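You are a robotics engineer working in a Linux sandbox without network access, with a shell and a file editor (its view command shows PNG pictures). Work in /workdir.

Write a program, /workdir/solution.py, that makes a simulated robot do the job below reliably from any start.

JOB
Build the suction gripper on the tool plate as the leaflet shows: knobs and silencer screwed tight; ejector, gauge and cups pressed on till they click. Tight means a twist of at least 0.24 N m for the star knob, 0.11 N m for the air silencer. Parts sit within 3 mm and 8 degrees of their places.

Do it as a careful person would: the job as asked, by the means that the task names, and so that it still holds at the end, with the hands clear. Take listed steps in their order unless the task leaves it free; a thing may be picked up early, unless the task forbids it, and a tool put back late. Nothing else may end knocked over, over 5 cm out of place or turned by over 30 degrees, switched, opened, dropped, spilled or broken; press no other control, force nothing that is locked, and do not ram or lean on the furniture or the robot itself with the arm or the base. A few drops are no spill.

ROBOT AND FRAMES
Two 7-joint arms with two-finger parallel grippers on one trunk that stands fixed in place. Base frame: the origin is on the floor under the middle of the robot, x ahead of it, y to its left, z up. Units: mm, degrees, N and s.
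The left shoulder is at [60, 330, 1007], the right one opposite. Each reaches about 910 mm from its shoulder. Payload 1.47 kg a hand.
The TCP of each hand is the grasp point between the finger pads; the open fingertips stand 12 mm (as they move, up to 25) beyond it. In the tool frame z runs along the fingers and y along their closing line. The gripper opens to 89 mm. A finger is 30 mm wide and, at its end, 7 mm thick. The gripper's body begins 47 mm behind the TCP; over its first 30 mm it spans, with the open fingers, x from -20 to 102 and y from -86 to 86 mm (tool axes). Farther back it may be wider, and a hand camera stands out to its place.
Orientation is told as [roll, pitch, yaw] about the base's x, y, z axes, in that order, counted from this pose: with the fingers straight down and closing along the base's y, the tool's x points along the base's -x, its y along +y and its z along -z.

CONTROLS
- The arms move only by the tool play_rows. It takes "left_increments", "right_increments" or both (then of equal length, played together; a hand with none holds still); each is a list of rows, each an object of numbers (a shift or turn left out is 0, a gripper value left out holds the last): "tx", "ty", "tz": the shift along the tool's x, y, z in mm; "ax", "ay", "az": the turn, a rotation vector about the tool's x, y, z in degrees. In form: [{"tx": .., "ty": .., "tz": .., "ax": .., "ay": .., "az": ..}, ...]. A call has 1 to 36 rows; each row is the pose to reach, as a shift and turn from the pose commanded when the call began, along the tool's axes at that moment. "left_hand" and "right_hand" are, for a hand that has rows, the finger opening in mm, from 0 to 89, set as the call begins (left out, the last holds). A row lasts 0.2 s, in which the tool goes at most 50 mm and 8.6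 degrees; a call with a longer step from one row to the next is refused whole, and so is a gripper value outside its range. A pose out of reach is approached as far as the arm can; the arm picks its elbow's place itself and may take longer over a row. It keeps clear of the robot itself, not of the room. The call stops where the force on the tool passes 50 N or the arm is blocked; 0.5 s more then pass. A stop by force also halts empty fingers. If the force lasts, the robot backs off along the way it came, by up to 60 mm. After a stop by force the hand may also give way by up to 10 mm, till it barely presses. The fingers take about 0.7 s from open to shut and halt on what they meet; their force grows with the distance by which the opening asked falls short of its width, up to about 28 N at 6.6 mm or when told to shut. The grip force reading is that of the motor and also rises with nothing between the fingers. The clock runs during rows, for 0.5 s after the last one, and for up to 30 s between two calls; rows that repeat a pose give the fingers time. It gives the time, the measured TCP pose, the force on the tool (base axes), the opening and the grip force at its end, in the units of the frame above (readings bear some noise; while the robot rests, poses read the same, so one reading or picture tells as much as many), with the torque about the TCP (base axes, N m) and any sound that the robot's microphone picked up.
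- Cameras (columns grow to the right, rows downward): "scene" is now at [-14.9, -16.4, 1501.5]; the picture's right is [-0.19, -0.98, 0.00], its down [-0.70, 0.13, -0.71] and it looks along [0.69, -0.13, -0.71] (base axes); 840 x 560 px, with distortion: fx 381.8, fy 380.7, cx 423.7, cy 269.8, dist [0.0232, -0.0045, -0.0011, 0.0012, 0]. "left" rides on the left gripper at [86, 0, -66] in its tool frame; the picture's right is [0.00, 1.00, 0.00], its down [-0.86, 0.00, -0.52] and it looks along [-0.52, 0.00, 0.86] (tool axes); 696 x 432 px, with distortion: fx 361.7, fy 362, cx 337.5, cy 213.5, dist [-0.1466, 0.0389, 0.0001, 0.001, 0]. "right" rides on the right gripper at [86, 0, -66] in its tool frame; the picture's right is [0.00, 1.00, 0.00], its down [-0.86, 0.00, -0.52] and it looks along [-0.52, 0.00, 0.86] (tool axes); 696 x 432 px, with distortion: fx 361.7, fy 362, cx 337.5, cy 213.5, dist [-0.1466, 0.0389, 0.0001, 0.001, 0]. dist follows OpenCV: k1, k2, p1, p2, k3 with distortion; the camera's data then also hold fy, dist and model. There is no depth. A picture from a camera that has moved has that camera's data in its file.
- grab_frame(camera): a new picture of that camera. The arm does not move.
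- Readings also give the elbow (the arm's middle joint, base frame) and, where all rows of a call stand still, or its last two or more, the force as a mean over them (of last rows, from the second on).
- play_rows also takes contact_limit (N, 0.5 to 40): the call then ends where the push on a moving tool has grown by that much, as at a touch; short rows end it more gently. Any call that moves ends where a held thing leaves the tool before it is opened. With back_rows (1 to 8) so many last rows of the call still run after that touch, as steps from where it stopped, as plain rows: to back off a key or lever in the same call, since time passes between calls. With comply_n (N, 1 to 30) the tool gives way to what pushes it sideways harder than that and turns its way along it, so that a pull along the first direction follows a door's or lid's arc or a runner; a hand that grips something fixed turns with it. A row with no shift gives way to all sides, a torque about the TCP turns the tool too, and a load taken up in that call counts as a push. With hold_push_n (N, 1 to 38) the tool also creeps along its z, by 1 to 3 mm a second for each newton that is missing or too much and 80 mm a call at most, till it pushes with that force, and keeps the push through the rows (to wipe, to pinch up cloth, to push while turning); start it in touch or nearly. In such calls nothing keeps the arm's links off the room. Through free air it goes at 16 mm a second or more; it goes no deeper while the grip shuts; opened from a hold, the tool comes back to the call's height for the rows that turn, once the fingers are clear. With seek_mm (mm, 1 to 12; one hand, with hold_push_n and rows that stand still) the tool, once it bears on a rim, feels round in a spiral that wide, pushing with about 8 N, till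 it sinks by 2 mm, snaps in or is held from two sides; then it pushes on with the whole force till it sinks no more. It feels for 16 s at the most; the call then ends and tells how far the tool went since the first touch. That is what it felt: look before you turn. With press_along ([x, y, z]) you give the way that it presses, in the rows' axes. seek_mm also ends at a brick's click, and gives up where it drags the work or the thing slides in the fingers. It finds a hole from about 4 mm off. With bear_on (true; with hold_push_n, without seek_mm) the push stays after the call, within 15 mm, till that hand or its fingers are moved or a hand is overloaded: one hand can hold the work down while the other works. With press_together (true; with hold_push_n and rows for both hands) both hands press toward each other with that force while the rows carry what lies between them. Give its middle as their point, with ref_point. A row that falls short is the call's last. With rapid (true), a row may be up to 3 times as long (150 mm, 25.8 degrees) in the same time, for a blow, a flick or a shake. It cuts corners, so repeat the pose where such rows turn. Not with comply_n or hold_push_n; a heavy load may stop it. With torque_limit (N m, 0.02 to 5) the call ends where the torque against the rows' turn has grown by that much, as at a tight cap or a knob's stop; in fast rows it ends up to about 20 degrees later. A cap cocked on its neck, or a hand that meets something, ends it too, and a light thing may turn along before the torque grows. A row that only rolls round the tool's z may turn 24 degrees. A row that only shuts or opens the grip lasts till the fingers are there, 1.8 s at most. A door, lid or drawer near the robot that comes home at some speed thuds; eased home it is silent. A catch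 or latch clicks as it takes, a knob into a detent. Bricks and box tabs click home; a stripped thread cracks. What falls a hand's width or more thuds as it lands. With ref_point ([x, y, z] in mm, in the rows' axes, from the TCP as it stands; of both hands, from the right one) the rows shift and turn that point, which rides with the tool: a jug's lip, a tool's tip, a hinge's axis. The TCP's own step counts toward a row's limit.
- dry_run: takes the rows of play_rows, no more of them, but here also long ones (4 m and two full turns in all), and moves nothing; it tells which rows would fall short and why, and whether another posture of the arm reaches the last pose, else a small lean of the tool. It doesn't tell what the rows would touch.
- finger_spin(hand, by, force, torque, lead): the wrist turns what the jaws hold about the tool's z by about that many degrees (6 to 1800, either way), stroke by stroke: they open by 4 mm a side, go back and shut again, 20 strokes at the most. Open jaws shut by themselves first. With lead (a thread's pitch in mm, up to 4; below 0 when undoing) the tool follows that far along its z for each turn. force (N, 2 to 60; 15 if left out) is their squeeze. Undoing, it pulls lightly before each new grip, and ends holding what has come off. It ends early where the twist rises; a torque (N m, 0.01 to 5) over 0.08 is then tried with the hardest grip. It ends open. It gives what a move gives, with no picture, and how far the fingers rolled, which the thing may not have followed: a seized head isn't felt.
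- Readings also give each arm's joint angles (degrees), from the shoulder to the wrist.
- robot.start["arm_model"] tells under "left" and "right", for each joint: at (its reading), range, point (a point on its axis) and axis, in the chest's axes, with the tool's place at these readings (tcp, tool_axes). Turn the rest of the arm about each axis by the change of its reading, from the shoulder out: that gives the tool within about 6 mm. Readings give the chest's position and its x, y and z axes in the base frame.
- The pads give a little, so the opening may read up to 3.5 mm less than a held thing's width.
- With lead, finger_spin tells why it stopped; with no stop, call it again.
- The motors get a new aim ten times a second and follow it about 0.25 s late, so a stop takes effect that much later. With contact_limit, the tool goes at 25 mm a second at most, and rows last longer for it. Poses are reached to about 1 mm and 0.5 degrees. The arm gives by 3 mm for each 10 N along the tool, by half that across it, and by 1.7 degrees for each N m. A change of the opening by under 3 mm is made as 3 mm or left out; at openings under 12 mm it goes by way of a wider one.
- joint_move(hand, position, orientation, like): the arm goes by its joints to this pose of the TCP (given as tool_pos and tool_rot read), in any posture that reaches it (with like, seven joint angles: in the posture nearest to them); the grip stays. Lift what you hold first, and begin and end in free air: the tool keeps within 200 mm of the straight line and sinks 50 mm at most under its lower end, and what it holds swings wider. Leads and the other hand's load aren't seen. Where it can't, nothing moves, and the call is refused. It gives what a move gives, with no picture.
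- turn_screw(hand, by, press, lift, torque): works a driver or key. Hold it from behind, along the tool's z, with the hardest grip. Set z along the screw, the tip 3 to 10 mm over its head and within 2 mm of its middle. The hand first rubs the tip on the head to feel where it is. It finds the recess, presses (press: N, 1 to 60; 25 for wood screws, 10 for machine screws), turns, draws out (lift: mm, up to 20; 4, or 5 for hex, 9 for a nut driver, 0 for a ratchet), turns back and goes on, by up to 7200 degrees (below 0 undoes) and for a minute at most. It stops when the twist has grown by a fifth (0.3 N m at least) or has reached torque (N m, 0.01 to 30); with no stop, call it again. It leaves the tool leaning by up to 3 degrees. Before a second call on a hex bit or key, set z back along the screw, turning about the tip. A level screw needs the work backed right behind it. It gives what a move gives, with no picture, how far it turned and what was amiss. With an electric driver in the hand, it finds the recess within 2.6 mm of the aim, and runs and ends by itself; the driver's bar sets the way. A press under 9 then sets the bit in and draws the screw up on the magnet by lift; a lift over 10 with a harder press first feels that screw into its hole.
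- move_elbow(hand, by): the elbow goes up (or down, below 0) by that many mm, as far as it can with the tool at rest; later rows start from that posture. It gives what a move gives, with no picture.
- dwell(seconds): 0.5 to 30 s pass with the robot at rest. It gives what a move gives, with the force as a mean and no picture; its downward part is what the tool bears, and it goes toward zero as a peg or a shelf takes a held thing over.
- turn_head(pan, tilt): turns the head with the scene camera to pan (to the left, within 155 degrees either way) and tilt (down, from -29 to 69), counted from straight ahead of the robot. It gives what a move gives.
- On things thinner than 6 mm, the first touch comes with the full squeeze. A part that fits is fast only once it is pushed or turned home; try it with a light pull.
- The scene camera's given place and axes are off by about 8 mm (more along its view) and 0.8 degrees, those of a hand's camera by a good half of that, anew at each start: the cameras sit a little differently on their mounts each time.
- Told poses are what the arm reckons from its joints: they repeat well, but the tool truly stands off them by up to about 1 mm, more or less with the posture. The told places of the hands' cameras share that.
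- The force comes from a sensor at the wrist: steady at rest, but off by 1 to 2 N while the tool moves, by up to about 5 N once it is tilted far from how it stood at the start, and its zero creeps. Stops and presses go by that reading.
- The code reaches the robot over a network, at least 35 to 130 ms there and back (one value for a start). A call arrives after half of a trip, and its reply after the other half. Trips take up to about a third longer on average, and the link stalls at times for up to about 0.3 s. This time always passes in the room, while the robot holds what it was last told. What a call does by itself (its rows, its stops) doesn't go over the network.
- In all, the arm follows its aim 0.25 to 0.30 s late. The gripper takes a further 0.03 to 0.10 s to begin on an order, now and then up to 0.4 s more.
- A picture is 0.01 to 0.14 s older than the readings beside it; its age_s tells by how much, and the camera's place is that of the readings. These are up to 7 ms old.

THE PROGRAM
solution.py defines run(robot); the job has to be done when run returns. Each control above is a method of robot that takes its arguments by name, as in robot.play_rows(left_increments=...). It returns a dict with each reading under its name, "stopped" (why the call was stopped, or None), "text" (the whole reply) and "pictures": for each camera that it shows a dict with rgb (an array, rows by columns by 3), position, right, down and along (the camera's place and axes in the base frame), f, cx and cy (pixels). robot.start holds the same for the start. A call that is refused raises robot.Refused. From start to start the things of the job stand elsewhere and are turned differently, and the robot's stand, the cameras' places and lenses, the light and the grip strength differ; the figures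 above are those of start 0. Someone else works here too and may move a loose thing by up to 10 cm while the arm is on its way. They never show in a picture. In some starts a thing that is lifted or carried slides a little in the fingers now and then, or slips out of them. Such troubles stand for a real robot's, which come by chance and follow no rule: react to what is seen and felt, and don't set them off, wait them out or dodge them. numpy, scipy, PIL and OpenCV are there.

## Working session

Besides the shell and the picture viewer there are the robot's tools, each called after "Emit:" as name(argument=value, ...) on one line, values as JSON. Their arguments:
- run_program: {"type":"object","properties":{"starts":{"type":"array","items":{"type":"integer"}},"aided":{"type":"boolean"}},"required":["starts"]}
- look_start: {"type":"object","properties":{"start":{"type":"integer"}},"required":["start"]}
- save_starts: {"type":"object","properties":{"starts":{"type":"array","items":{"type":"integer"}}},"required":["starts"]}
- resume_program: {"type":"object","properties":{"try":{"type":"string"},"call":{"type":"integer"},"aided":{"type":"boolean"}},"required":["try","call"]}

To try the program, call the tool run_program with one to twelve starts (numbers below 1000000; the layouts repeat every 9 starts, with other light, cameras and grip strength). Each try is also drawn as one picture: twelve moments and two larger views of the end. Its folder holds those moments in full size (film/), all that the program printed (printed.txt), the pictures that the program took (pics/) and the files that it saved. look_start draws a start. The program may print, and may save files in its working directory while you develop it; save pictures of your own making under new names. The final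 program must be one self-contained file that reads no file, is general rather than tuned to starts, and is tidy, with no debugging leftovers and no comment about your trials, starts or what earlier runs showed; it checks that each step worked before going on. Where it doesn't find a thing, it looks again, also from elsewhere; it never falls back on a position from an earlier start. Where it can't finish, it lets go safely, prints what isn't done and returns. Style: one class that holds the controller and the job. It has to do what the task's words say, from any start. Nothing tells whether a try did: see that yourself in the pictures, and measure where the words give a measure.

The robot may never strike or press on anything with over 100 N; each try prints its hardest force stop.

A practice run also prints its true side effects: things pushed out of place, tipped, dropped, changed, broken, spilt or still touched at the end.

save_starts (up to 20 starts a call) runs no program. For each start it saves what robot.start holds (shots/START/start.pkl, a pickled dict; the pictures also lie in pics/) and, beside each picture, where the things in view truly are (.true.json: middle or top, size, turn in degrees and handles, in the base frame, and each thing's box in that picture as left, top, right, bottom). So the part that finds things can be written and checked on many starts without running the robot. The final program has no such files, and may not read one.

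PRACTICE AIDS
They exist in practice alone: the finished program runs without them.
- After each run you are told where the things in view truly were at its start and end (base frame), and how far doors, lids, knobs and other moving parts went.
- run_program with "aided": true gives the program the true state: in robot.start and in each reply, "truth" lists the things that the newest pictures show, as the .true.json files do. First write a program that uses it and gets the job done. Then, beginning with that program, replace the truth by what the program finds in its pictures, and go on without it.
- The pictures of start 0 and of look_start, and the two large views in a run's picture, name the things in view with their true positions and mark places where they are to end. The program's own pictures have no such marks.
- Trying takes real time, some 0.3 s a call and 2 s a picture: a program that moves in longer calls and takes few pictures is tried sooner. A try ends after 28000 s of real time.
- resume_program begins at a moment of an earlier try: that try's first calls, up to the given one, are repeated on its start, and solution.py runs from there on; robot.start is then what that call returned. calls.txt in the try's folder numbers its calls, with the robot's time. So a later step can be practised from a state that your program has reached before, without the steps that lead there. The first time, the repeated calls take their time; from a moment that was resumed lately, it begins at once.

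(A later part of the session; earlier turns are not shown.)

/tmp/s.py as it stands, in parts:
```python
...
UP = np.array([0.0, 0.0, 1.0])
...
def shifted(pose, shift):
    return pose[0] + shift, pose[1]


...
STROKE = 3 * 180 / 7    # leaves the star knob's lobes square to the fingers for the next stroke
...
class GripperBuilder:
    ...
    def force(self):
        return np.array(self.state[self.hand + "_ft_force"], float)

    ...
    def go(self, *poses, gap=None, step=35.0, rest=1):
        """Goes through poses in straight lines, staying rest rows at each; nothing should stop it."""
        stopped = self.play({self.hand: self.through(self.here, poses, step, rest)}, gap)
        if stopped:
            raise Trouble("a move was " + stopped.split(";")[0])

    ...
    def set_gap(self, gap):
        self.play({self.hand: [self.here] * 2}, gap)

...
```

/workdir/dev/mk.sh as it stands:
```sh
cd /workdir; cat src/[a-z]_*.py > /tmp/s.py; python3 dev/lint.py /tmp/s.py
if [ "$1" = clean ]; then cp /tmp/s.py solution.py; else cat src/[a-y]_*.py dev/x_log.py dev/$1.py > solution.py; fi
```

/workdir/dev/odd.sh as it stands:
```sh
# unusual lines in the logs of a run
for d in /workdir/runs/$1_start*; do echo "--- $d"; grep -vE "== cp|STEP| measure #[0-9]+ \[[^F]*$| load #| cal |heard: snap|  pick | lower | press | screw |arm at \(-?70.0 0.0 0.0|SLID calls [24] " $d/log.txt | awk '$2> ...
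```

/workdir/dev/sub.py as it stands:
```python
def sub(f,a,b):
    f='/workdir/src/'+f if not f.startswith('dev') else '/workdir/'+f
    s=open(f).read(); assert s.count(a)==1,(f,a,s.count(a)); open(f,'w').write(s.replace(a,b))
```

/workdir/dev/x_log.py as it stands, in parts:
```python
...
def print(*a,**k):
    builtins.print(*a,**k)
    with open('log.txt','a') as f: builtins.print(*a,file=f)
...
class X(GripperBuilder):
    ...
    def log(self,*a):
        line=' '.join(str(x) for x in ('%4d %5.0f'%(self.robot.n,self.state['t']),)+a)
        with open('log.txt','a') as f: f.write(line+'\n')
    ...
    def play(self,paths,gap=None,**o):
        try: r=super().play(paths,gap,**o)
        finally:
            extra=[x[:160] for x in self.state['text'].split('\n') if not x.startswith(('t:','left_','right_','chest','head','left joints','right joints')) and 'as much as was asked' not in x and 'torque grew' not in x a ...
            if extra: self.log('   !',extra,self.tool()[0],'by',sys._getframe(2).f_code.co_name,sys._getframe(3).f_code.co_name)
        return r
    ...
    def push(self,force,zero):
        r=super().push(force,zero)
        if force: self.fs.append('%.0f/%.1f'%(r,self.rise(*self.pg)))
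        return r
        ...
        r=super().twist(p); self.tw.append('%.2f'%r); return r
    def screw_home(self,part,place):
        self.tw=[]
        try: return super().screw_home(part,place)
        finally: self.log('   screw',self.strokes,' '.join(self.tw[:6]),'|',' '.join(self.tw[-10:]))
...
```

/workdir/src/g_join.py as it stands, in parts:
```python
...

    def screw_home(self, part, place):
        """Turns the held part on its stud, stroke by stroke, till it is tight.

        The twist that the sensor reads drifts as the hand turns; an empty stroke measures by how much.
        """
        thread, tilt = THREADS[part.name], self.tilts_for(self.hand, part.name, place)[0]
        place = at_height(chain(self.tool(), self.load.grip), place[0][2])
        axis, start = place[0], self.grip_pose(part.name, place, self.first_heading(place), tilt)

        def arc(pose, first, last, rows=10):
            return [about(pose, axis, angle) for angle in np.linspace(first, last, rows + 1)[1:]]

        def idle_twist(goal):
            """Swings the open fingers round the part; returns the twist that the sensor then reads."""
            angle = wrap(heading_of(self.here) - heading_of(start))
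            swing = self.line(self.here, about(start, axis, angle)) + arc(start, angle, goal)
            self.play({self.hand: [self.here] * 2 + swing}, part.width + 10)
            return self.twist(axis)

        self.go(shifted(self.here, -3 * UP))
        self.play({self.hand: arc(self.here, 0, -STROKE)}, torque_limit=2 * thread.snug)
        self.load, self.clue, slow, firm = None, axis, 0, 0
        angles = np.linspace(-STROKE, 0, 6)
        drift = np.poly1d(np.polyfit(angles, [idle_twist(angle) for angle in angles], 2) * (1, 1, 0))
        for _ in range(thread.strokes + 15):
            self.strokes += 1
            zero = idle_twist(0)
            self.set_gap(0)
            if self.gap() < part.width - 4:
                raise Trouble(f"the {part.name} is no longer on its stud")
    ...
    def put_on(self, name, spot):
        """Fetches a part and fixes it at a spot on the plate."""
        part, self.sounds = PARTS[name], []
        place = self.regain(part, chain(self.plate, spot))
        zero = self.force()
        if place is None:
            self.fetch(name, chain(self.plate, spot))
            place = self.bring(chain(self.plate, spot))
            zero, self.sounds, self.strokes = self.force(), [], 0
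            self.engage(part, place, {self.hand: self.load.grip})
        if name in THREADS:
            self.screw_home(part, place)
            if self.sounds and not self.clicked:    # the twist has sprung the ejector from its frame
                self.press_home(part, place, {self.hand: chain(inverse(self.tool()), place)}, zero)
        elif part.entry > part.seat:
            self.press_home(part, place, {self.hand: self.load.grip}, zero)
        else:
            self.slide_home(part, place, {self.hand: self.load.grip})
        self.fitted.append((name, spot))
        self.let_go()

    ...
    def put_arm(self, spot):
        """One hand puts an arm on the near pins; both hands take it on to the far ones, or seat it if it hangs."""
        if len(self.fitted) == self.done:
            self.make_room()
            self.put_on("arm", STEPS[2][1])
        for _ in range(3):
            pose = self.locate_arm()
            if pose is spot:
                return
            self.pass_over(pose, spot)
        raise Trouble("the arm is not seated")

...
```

```bash
cd /workdir; sh dev/odd.sh 032 150 | grep -vE "route: tried|SWING.*by run|FAILED hd|SWING.*by work|felt after|grasp True|set down" | head -120; grep -h " screw " runs/032*/log.txt | cut -c1-130
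```

```text
--- /workdir/runs/032_start33
  87   120   SHIFT cup (714.8 -146.1 740.1 y0 t0) right hd 30 tilt 30 room 12.2  #20
 108   151   notice #22 0.1s +cup[ 542 -489] missing {}
1091  1736    ! ['stopped in row 8 (right hand): the held thing left the tool; the commanded pose is now the measured one'] [ 660.3 -148.   889.8] by 
Trouble: a part slipped out of the fingers.
1099  1747    grasp False gap 25.6
1099  1747    REGAIN False
1102  1750   notice #83 0.1s +spring[ 720 -172] missing {}
The suction gripper is built.
1274  1973 END real 2351 cpu 31
--- /workdir/runs/032_start36
  85   114   SHIFT spring (611.2 -102.7 740.4 y0 t0) right hd 60 tilt 30 room 10.0 slant #20
 107   143   notice #22 0.1s +spring[ 539 -490] missing {}
 443   866   notice #45 0.0s +silencer[908 376] -silencer[896 301] missing {}
 444   868   PICK FAILED None 33.6
The suction gripper is built.
 904  1547 END real 1671 cpu 32
--- /workdir/runs/032_start39
 595  1131   notice #58 0.1s +spring[ 639 -303] -spring[ 563 -303] missing {}
 854  1474   SHIFT cup (737.4 -156.8 740.2 y0 t0) right hd 60 tilt 60 room 12.7  #93
 876  1513   notice #95 0.1s +cup[ 541 -192] missing {}
The suction gripper is built.
 911  1560 END real 1689 cpu 32
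--- /workdir/runs/032_start40
  87   116   SHIFT bush (626.0 -94.5 740.0 y0 t0) right hd 60 tilt 45 room 3.9 slant #20
 109   152   notice #22 0.1s +bush[ 543 -489] missing {}
The suction gripper is built.
 930  1554 END real 1692 cpu 33
--- /workdir/runs/032_start41
  87   120   SHIFT cup (817.2 -121.0 740.2 y0 t0) right hd 50 tilt 45 room 4.6  #20
 109   155   notice #22 0.2s +cup[ 541 -490] missing {}
 126   176    ! ['stopped in row 8 (left hand): the held thing left the tool; the commanded pose is now the measured one'] [662.8  86.7 843.1] by trav
Trouble: a part slipped out of the fingers.
 131   182   notice #26 0.8s +arm[669 112] missing {}
The suction gripper is built.
 944  1652 END real 1793 cpu 28
--- /workdir/runs/032_start42
  58    74   notice #20 0.5s -ejector[661 365] missing {'ejector': 1}
  59    76   PICK FAILED None 36.9
  62    80   notice #21 0.8s +ejector[604 383] missing {}
 104   134   SHIFT cup (714.0 -146.9 739.9 y0 t0) right hd 30 tilt 30 room 12.4  #26
 125   162   notice #28 0.1s +cup[ 539 -489] missing {}
The suction gripper is built.
 921  1509 END real 1648 cpu 31
--- /workdir/runs/032_start43
 171   237   notice #33 0.4s +knob[598 328] -knob[605 329] missing {}
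 176   242   notice #34 0.2s -knob[584 389] missing {'knob': 1}
 177   243   PICK FAILED None 44.3
 180   248    MISPREDICTED [-13 -11   7 150   6   8  -4] [-58 -17  56 147  47  14 -36]
 181   248   notice #35 2.3s +knob[519 336] missing {}
The suction gripper is built.
1364  1935 END real 2394 cpu 32
--- /workdir/runs/032_start44
  86   114   SHIFT cup (743.6 -143.5 739.4 y0 t0) right hd 30 tilt 30 room 13.6  #20
 107   143   notice #22 0.2s +cup[ 560 -449] missing {}
The suction gripper is built.
 926  1543 END real 1737 cpu 30
--- /workdir/runs/032_start45
 442   872    ! ['heard: pop'] [707.8 -37.5 856.3] by screw_home put_on
 624  1189   notice #58 0.1s -bush[ 550 -178] missing {'bush': 1}
 625  1190   PICK FAILED None 28.5
 629  1196   notice #59 0.3s +bush[ 535 -110] missing {}
The suction gripper is built.
 933  1593 END real 1646 cpu 33
--- /workdir/runs/032_start46
 302   551   notice #39 0.2s +knob[586 418] -knob[567 318] missing {}
 303   552   PICK FAILED None 43.7
The suction gripper is built.
 897  1570 END real 1615 cpu 28
--- /workdir/runs/032_start47
 541  1082    MISPREDICTED [ 52 -23 -53 136 -34  31  22] [ 117   26 -124  135   43   35  -33]
The suction gripper is built.
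 882  1549 END real 1621 cpu 24
--- /workdir/runs/032_start48
  44    61   notice #16 0.6s +knob[565 422] +ejector[704 393] missing {}
  91   125   SHIFT cup (738.8 -155.6 740.4 y0 t0) right hd 0 tilt 30 room 9.7  #21
 112   157   notice #23 0.2s +cup[ 542 -492] missing {}
 544  1083    grasp False gap 43.6
 545  1084   PICK FAILED None 43.6
 549  1088   notice #51 0.1s +gauge[811 287] -gauge[861 345] missing {}
 739  1360    MISPREDICTED [ 18   8 -22 160   3 -27   4] [-11   8  10 160  14 -27  -7]
The suction gripper is built.
 936  1621 END real 1675 cpu 25
 477   734    screw 30 0.16 0.17 0.17 0.15 0.11 0.07 | 0.07 0.11 0.21 0.44 0.46 0.45 0.67 0.93 0.60 0.73
 607  1032    screw 28 0.19 0.17 0.16 0.18 0.15 0.10 | 0.22 0.26 0.28 0.44 0.51 0.62 0.08 0.54 0.47 0.56
 850  1382    screw 14 0.20 0.20 0.20 0.19 0.14 0.12 | 0.32 0.33 0.36 0.40 0.38 0.35 0.69 0.60 0.51 0.53
 312   568    screw 28 0.06 0.03 0.00 -0.02 -0.01 -0.00 | -0.09 -0.03 -0.08 -0.06 0.20 0.31 0.30 0.36 0.14 0.60
 431   853    screw 28 0.09 0.05 0.00 -0.00 -0.05 -0.10 | -0.08 -0.07 -0.07 -0.10 0.17 0.13 0.37 0.47 0.59 0.60
 521  1034    screw 14 0.09 0.03 0.00 -0.04 -0.07 -0.08 | -0.08 -0.10 -0.09 0.06 0.11 0.12 0.11 0.41 0.41 0.38
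 288   516    screw 29 -0.01 0.01 0.02 -0.02 0.01 -0.02 | -0.01 -0.02 -0.00 0.30 0.33 0.43 0.20 0.39 0.43 0.56
 412   807    screw 28 -0.02 -0.02 0.01 -0.01 -0.02 -0.01 | -0.05 -0.01 0.31 0.16 0.28 0.29 0.60 0.64 0.69 0.43
 495   993    screw 14 -0.03 -0.05 -0.04 -0.03 -0.03 -0.01 | -0.03 -0.01 0.12 0.12 0.12 0.16 0.35 0.41 0.45 0.43
 317   556    screw 28 0.02 0.02 0.02 -0.01 -0.04 -0.02 | 0.00 0.01 0.27 0.34 0.50 0.39 0.34 0.22 0.44 0.73
 443   843    screw 29 0.02 0.01 -0.02 -0.00 -0.03 -0.03 | 0.05 0.26 0.40 0.36 0.18 0.34 0.72 0.33 0.51 0.46
 524  1015    screw 14 0.04 0.04 0.07 0.08 0.06 0.05 | 0.05 0.05 0.08 0.22 0.25 0.26 0.49 0.59 0.46 0.49
 339   610    screw 29 0.05 0.01 -0.00 -0.01 -0.01 -0.04 | -0.04 -0.04 0.21 0.23 0.07 0.36 0.28 0.60 0.37 0.58
 462   906    screw 28 -0.00 -0.02 -0.02 -0.03 -0.04 -0.03 | -0.06 0.09 0.25 0.25 0.47 0.41 0.59 0.27 0.23 0.48
 544  1084    screw 14 -0.01 -0.01 -0.03 -0.01 -0.05 -0.07 | -0.06 -0.04 0.09 0.12 0.16 0.09 0.44 0.28 0.23 0.33
 341   578    screw 28 -0.04 -0.07 -0.07 -0.08 -0.09 -0.06 | -0.02 -0.03 0.20 0.24 0.18 0.19 0.33 0.65 0.41 0.36
 466   858    screw 28 -0.01 -0.04 -0.05 -0.06 -0.05 -0.04 | -0.01 0.12 0.16 0.32 0.17 -0.03 0.11 0.61 0.44 0.44
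 544  1025    screw 14 0.02 -0.02 -0.05 -0.02 -0.04 -0.04 | -0.07 -0.06 -0.06 -0.04 0.13 0.08 0.16 0.31 0.31 0.26
 508   722    screw 30 0.18 0.10 0.05 0.04 0.02 0.01 | 0.29 0.20 0.52 0.29 0.41 0.31 0.58 0.59 0.10 0.47
 735  1097    screw 28 0.10 0.07 0.09 0.05 0.05 0.07 | -0.01 0.04 0.07 0.10 0.18 0.29 0.57 0.45 0.79 0.61
 962  1410    screw 14 0.12 0.08 0.02 -0.00 0.00 0.03 | 0.02 0.09 0.09 0.14 0.13 0.18 0.22 0.22 0.47 0.39
 316   552    screw 28 0.09 0.08 0.06 0.04 0.04 0.02 | 0.05 0.23 0.24 0.36 0.40 0.37 0.75 0.62 0.52 0.48
 441   833    screw 28 0.03 0.07 0.06 0.05 0.02 0.04 | 0.03 0.26 0.22 0.38 0.27 0.35 0.51 0.68 0.55 0.40
 519  1000    screw 14 0.04 0.08 0.08 0.04 0.04 0.03 | 0.02 0.05 0.02 0.03 0.24 0.24 0.23 0.44 0.40 0.43
 287   530    screw 28 0.09 0.14 0.26 0.27 0.28 0.23 | 0.19 0.52 0.53 0.46 0.40 0.55 0.65 0.85 0.75 0.52
 414   835    screw 29 0.02 0.07 0.15 0.20 0.21 0.19 | 0.19 0.17 0.17 0.18 0.52 0.48 0.70 0.73 0.84 0.59
 496  1015    screw 15 0.04 0.11 0.16 0.22 0.22 0.17 | 0.20 0.18 0.20 0.17 0.17 0.19 0.52 0.47 0.53 0.57
 290   536    screw 28 0.09 0.13 0.11 0.11 0.08 0.02 | 0.01 0.25 0.26 0.22 0.40 0.62 0.49 0.32 0.63 0.60
 429   843    screw 28 0.06 0.05 0.08 0.06 0.04 0.02 | 0.01 0.28 0.29 0.15 0.21 0.24 0.67 0.66 0.55 0.51
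 508  1018    screw 14 0.04 0.05 0.04 0.03 0.07 0.05 | 0.04 0.03 0.02 0.06 0.03 0.01 0.23 0.25 0.25 0.51
 293   544    screw 29 0.06 0.00 0.06 0.00 0.01 0.02 | -0.03 -0.03 -0.01 0.20 0.28 0.22 0.35 0.42 0.60 0.59
 416   845    screw 28 0.02 -0.01 -0.01 -0.02 -0.01 0.00 | -0.07 -0.05 -0.05 0.20 0.12 0.32 0.13 0.47 0.60 0.58
 499  1023    screw 14 0.01 -0.02 -0.06 -0.06 -0.08 -0.06 | -0.01 0.07 0.11 0.15 0.12 0.14 0.36 0.40 0.44 0.41
 323   589    screw 29 -0.12 -0.00 0.05 0.13 0.09 0.01 | 0.02 0.03 0.08 0.03 0.38 0.38 0.46 0.55 0.61 0.51
 449   886    screw 29 -0.05 0.09 0.14 0.20 0.18 0.07 | 0.05 0.05 0.04 0.19 0.29 0.39 0.58 0.74 0.55 0.58
 527  1061    screw 14 -0.10 -0.03 0.03 0.07 0.05 0.01 | -0.02 -0.01 -0.02 -0.02 -0.03 -0.04 0.42 0.43 0.37 0.32
```

```bash
cd /workdir; sed -n '/STEP 5 /,/STEP 7 /p' runs/032_start45/log.txt | cut -c1-170;  python3 - <<'E'
import pickle,numpy as np
H=pickle.load(open('/workdir/runs/032_start45/hist.pkl','rb'))
for n,k,kw,r in H:
    if (437<n<448 or 484<n<512) and k=='play_rows': print(n,kw.get('torque_limit'),kw.get('left_hand'),r['stopped'] and 'S',r['left_tool_pos'],r['left_ft_force'],r['left_wrist_torque'],r['left_tool_rot'][2],[l for l in r['text'].split('\n') if 'heard' in l])
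E
grep -l "heard: pop" runs/0[23]*/log.txt
```

```text
 416   837 STEP 5 silencer [  0. -25.  26.]
 419   842   pick silencer (895.8 301.4 739.8 y0 t0) left hd 0 tilt 45 room 26.6  #41
 431   855    load #43 [-0. -0. -0.] bias 0.0 sup 0.75/57 gap 24.9 
 434   861    load #44 [ 0.1 -1.1  0. ] bias 0.0 sup 0.63/59 gap 24.9 
 434   861    measure #44 [ 0.6 -0.1  0. ] 0.2  hd 9
 440   869      lower [-0.4 -1.   4.9] F [-0.7 -3.1 -0.2] gap 24.9
 442   872    ! ['heard: pop'] [707.8 -37.5 856.3] by screw_home put_on
 496  1015    screw 15 0.04 0.11 0.16 0.22 0.22 0.17 | 0.20 0.18 0.20 0.17 0.17 0.19 0.52 0.47 0.53 0.57
 516  1039      felt after 3.6 of 10.0 F [ 0.2 -3.7 -0.9]
 516  1039    press 5/-0.1 9/-0.3 12/-0.6 14/-0.6 17/-1.0 22/-1.1 24/-1.2 27/-1.3 31/-1.3 rise -0.4
 518  1042 == cp 6 real 965 cpu 15
 518  1042 STEP 6 gauge [ 0. 29. 26.]
 521  1047   pick gauge (810.3 389.7 739.8 y-118 t0) left hd 0 tilt 35 room 405.9  #45
 532  1058    load #47 [-0.3  0.2  0. ] bias 1.3 sup 0.80/86 gap 35.7 
 535  1064    load #48 [-0.1 -0.2  0. ] bias 1.3 sup 0.92/88 gap 35.7 
 535  1064    measure #48 [ 0.2 -0.1  0. ] 0.0  hd -17
 541  1072      lower [ 0.7  0.4 10.7] F [-0.7 -2.2 -1.6] gap 35.7
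 550  1083    ! ['heard: snap, snap'] [706.5  11.6 843.7] by push push
 559  1094    press 0/6.3 0/3.0 3/2.3 8/2.1 11/1.9 14/1.5 17/1.3 21/1.1 23/-0.7 rise -0.7
 561  1096 == cp 7 real 1017 cpu 16
 561  1096 STEP 7 bush [70. 97. 21.]
438 None None None [701.6, -45.0, 866.9] [-1.2, -2.6, -1.1] [0.28, -0.19, 0.26] -171.1 []
439 None None None [701.6, -45.0, 867.0] [-1.1, -2.7, -1.1] [0.29, -0.19, 0.27] -171.1 []
440 None None S [701.0, -45.8, 855.4] [-0.7, -3.1, -0.2] [0.31, -0.19, 0.23] -171.2 []
441 None None None [700.9, -45.8, 855.4] [-1.4, -3.9, 3.1] [0.35, -0.11, 0.25] -171.2 []
442 0.3 None None [707.8, -37.5, 856.3] [-7.0, 0.8, 4.4] [0.05, 0.21, 0.09] 112.1 ['heard: pop']
443 None 34.5 None [709.1, -43.1, 851.5] [0.0, -1.2, -1.5] [0.01, -0.02, 0.04] 111.6 []
444 None 34.5 None [709.1, -42.9, 850.6] [-0.3, -1.7, -2.0] [0.07, -0.11, 0.11] 127.2 []
445 None 34.5 None [708.0, -44.2, 851.8] [-0.4, -1.9, -1.6] [0.14, -0.14, 0.16] 142.5 []
446 None 34.5 None [707.6, -45.4, 851.3] [-0.5, -2.3, -1.4] [0.23, -0.15, 0.21] 158.0 []
447 None 34.5 None [707.7, -46.1, 851.6] [-0.6, -2.4, -0.9] [0.26, -0.13, 0.21] 173.2 []
485 None 34.5 None [707.3, -47.4, 851.7] [-0.9, -2.1, -0.8] [0.24, -0.15, 0.17] -171.1 []
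486 None 0.0 None [707.6, -46.6, 851.9] [-0.8, 0.4, -0.3] [0.31, -0.15, 0.17] -171.6 []
487 0.15 None None [709.4, -42.9, 851.9] [-2.2, 2.0, -1.9] [0.08, 0.08, 0.26] 112.1 []
488 None 34.5 None [707.4, -47.6, 852.2] [-0.8, -2.0, -0.8] [0.23, -0.14, 0.17] -171.2 []
489 None 0.0 None [707.8, -46.5, 852.4] [-0.6, 0.4, 0.1] [0.33, -0.19, 0.2] -171.2 []
490 0.15 None S [707.3, -46.4, 852.4] [-1.2, 0.2, -0.1] [0.3, -0.14, 0.07] -172.7 []
491 None 34.5 None [706.8, -46.2, 851.3] [-0.8, -2.2, -0.9] [0.26, -0.15, 0.18] -171.3 []
492 None 0.0 None [706.8, -45.8, 851.4] [-0.9, -1.2, -0.2] [0.26, -0.15, 0.19] -171.2 []
493 None None None [706.2, -45.9, 851.2] [-2.3, 0.0, -0.5] [0.32, -0.09, 0.52] -173.6 []
494 None None None [706.2, -45.4, 851.3] [-1.4, 0.2, -0.5] [0.38, -0.13, 0.47] -176.8 []
495 None None None [706.2, -45.2, 851.5] [-0.4, -0.4, -0.9] [0.33, -0.16, 0.53] -179.9 []
496 None None None [705.8, -45.0, 851.5] [-1.3, 0.4, -0.8] [0.49, -0.04, 0.57] 177.4 []
497 None None None [706.0, -44.9, 851.4] [-4.2, 0.9, 4.0] [0.54, 0.09, 0.55] 177.3 []
498 None None None [706.1, -44.8, 851.2] [-4.4, 1.6, 7.6] [0.51, 0.1, 0.51] 177.3 []
499 None None None [706.2, -44.8, 850.9] [-4.0, 1.1, 10.4] [0.5, 0.06, 0.5] 177.0 []
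500 None None None [706.3, -44.8, 850.8] [-4.6, 0.6, 13.3] [0.57, 0.04, 0.46] 176.9 []
501 None None None [706.2, -45.0, 850.4] [-4.4, 0.9, 15.8] [0.64, 0.0, 0.43] 176.8 []
502 None None None [706.5, -45.0, 850.3] [-6.0, 1.3, 20.5] [0.67, 0.13, 0.41] 176.8 []
503 None None None [706.5, -45.0, 850.2] [-6.2, 1.9, 23.0] [0.7, 0.08, 0.41] 176.9 []
504 None None None [706.4, -44.9, 850.1] [-4.9, 1.0, 25.7] [0.71, 0.04, 0.4] 176.9 []
505 None None None [706.4, -44.8, 850.0] [-6.8, 1.2, 30.2] [0.72, 0.04, 0.39] 176.9 []
506 None None None [706.3, -44.8, 850.0] [-1.9, -0.9, 24.9] [0.64, -0.12, 0.36] 177.0 []
507 None None None [706.1, -44.7, 850.0] [0.1, -2.0, 20.4] [0.56, -0.25, 0.34] 176.9 []
508 None None None [705.5, -44.7, 849.9] [2.1, -2.9, 15.7] [0.48, -0.4, 0.26] 176.6 []
509 None None None [705.7, -44.5, 850.3] [3.2, -3.5, 12.0] [0.36, -0.42, 0.27] 176.8 []
510 None None None [705.8, -43.9, 850.5] [4.6, -4.3, 8.6] [0.24, -0.43, 0.29] 176.9 []
511 None None None [705.9, -43.7, 850.6] [4.4, -4.3, 4.8] [0.19, -0.44, 0.29] 176.9 []
runs/028_start6/log.txt
runs/032_start45/log.txt
```

View /workdir/runs/032_start45/film.png

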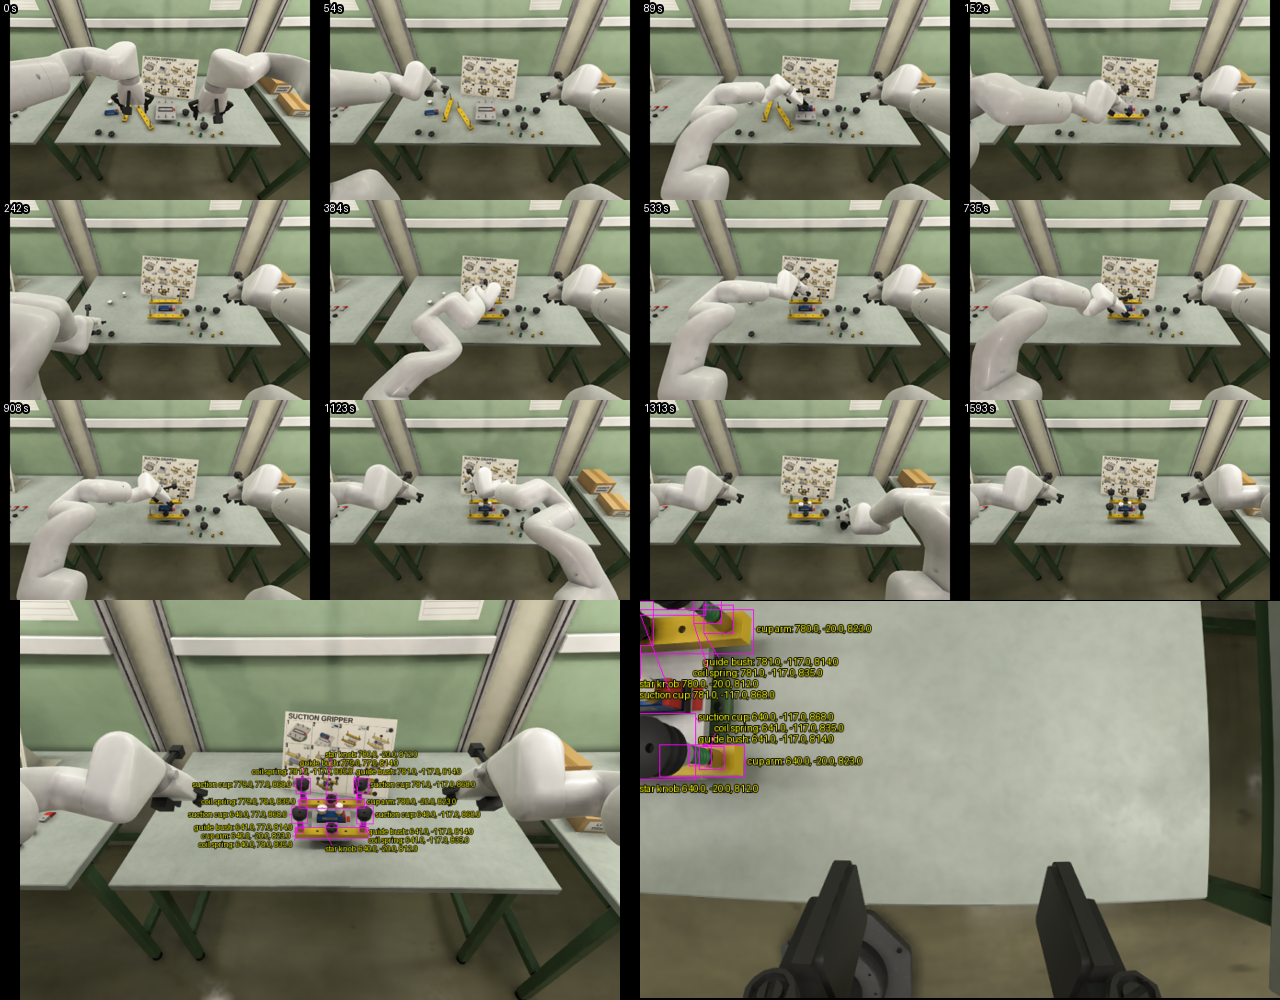

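```bash
cd /workdir; grep -B8 -A6 "heard: pop" runs/028_start6/log.txt | cut -c1-170; cat > dev/t50.py <<'E'
import pickle,numpy as np,glob,re,sys
np.set_printoptions(precision=1,suppress=True,linewidth=200)
for d in sorted(sum((glob.glob('/workdir/runs/%s_*'%a) for a in sys.argv[1:]),[])):
    H=pickle.load(open(d+'/hist.pkl','rb')); L=open(d+'/log.txt').read().split('\n')
    for i,l in enumerate(L):
        if ' screw ' in l and 'STEP 5' in [x for x in L[:i] if 'STEP' in x][-1]:
            hi=int(l.split()[0]); lo=int([x for x in L[:i] if ' lower ' in x][-1].split()[0])
            R=[(kw,r) for n,k,kw,r in H if lo<n<=hi and k=='play_rows']; hand='left' if 'left_increments' in R[0][0] else 'right'
            F=np.array([r[hand+'_ft_force'] for kw,r in R]); o=[i for i,(kw,r) in enumerate(R) if kw.get(hand+'_hand',0)>0]
            zend=F[o[0]]; zs=F[o[5]]
            q=[F[i]-zend for i,(kw,r) in enumerate(R) if i>o[5] and 'torque_limit' in kw and not r['stopped']]
            print(d[-7:],'first',*[F[i]-zs-(zend-zs)*(i+1)/o[0] for i in range(o[0])],'| ends',np.median(q,axis=0),'%.1f'%np.abs(q)[:,0].max(),'drift',zend-zs)
E
python3 dev/t50.py 032
```

```text
 422   765    screw 28 -0.09 -0.10 0.10 0.23 0.21 0.28 0.22 0.33 0.55 0.47
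 424   767 == cp 5 real 782 cpu 19
 424   767 STEP 5 silencer [  0. -25.  26.]
 427   772   pick silencer (895.2 312.0 739.2 y0 t0) left hd 0 tilt 45 room 65.8  #47
 439   784    load #49 [0.5 0.5 0. ] bias 0.0 sup 0.70/53 gap 24.8 
 442   790    load #50 [-0.1 -0.4  0. ] bias 0.0 sup 0.66/53 gap 24.8 
 442   790    measure #50 [-0.2  0.2  0. ] 0.0  hd 8
 447   796      lower [ 0.5 -0.2  4.7] F [ 0.4  1.3 -0.9] gap 24.8
 488   899    ! ['heard: pop'] [707.7 -40.9 850.2] by screw_home put_on
 489   903    ! ['heard: snap'] [707.3 -45.  852.2] by screw_home put_on
 496   910    screw 14 -0.15 -0.21 -0.19 -0.15 0.04 0.04 0.33 0.26 0.22 0.18
 498   912 == cp 6 real 930 cpu 20
 498   912 STEP 6 gauge [ 0. 29. 26.]
 501   917   pick gauge (726.5 395.7 739.2 y-156 t0) left hd 10 tilt 35 room 405.9  #51
 512   928    load #53 [0.2 0.5 0. ] bias 0.5 sup 0.97/86 gap 35.6 
start33 first [-0.8  1.4  4.8] [-2.8  0.8  5. ] | ends [ 0.7 -2.3  0.7] 1.1 drift [-1.4 -1.1 -0.5]
start36 first [-1.4  0.6  4.2] [-1.6  0.9  4.5] | ends [0.5 1.4 0.2] 2.8 drift [-0.4  0.1  0. ]
start39 first [-0.1  2.9  3.9] [ 1.8 -0.4  2.7] | ends [ 0.3 -0.6 -0.2] 2.5 drift [ 0.  -0.4 -0.1]
start40 first [1.3 0.1 3.6] [ 0.1 -1.   3.6] | ends [ 0.7 -2.2  0.2] 3.3 drift [0.  0.1 0.2]
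start41 first [-1.5  0.7  3.8] [-0.4  1.5  3.4] | ends [ 1.9  1.8 -0.1] 2.9 drift [ 0.1 -0.2  0.5]
start42 first [ 0.3 -1.   4. ] [-3.3  1.7  4.5] | ends [-0.2  1.4  0.2] 0.7 drift [-0.4  0.1  0. ]
start43 first [ 0.8 -0.7  3.9] [-5.5  4.7  3.8] | ends [-0.1  3.6 -0.1] 0.8 drift [-2.2  0.3 -0.4]
start44 first [1.5 0.4 3.5] [-1.6  0.   4.7] | ends [-0.2 -1.3  0.6] 1.8 drift [ 0.2  0.  -0.1]
start45 first [-0.9 -2.3  4.2] [-7.   2.   5.9] | ends [-1.9  3.1 -0.3] 2.4 drift [ 0.9  0.8 -0.7]
start46 first [-1.8  1.1  4.1] [-1.  1.  4.] | ends [ 2.5  2.8 -0.4] 3.5 drift [0.1 0.5 0.5]
start47 first [-1.   0.4  4.1] [-2.2  1.2  3.8] | ends [-0.2  1.1 -0.1] 1.6 drift [-0.7  0.  -0.9]
start48 first [-4.   1.   4.6] [-2.3  1.   3.8] | ends [0.  3.2 0. ] 2.9 drift [ 4.   0.3 -1. ]
```

```bash
cd /workdir; python3 - <<'E'
import sys; sys.path.insert(0,'dev')
from sub import sub
sub('g_join.py','''        self.go(shifted(self.here, -3 * UP))
        self.play({self.hand: arc(self.here, 0, -STROKE)}, torque_limit=2 * thread.snug)
''','''        for _ in range(3):
            self.push(5, unloaded)
            if self.play({self.hand: arc(self.here, 0, -STROKE / 3, 4)}, torque_limit=2 * thread.snug):
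                break
''')
sub('g_join.py','def screw_home(self, part, place):','def screw_home(self, part, place, unloaded):')
sub('g_join.py','''            self.screw_home(part, place)
            if self.sounds and not self.clicked:    # the twist has sprung the ejector from its frame
''','''            self.screw_home(part, place, zero)
            if self.sounds and not self.clicked:    # the twist has sprung the ejector from its frame
                self.set_gap(part.width + 10)
                zero = self.force()
                self.set_gap(0)
''')
sub('dev/x_log.py','''    def screw_home(self,part,place):
        self.tw=[]
        try: return super().screw_home(part,place)''','''    def screw_home(self,part,place,z):
        self.tw=[]; self.fs=[]; self.pg=(place,{self.hand:self.load.grip})
        try: return super().screw_home(part,place,z)''')
E
sed -n '/def screw_home/,/def regain/p' src/g_join.py
```

```text
    def screw_home(self, part, place, unloaded):
        """Turns the held part on its stud, stroke by stroke, till it is tight.

        The twist that the sensor reads drifts as the hand turns; an empty stroke measures by how much.
        """
        thread, tilt = THREADS[part.name], self.tilts_for(self.hand, part.name, place)[0]
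        place = at_height(chain(self.tool(), self.load.grip), place[0][2])
        axis, start = place[0], self.grip_pose(part.name, place, self.first_heading(place), tilt)

        def arc(pose, first, last, rows=10):
            return [about(pose, axis, angle) for angle in np.linspace(first, last, rows + 1)[1:]]

        def idle_twist(goal):
            """Swings the open fingers round the part; returns the twist that the sensor then reads."""
            angle = wrap(heading_of(self.here) - heading_of(start))
            swing = self.line(self.here, about(start, axis, angle)) + arc(start, angle, goal)
            self.play({self.hand: [self.here] * 2 + swing}, part.width + 10)
            return self.twist(axis)

        for _ in range(3):
            self.push(5, unloaded)
            if self.play({self.hand: arc(self.here, 0, -STROKE / 3, 4)}, torque_limit=2 * thread.snug):
                break
        self.load, self.clue, slow, firm = None, axis, 0, 0
        angles = np.linspace(-STROKE, 0, 6)
        drift = np.poly1d(np.polyfit(angles, [idle_twist(angle) for angle in angles], 2) * (1, 1, 0))
        for _ in range(thread.strokes + 15):
            self.strokes += 1
            zero = idle_twist(0)
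            self.set_gap(0)
            if self.gap() < part.width - 4:
                raise Trouble(f"the {part.name} is no longer on its stud")
            if not slow:
                rows = 30 if self.strokes >= thread.strokes - 1 else 10
                if self.play({self.hand: arc(start, 0, -STROKE, rows)}, torque_limit=thread.snug):
                    slow, firm = 2, 0
                continue
            slow -= 1
            for angle in np.arange(thread.step, STROKE, thread.step):
                self.go(about(start, axis, -angle))
                firm += self.twist(axis) - zero - drift(-angle) >= thread.firm
                if firm >= 4:
                    if self.strokes < 0.7 * thread.strokes:
                        raise Trouble(f"the {part.name} jammed before it was home")
                    return
        raise Trouble(f"the {part.name} did not come tight")

    def regain(self, part, place):
```

```bash
cd /workdir; sh dev/mk.sh full
```

```text
unused globals ['PIN_TOP', '_', 'lobe', 'skeleton']
```

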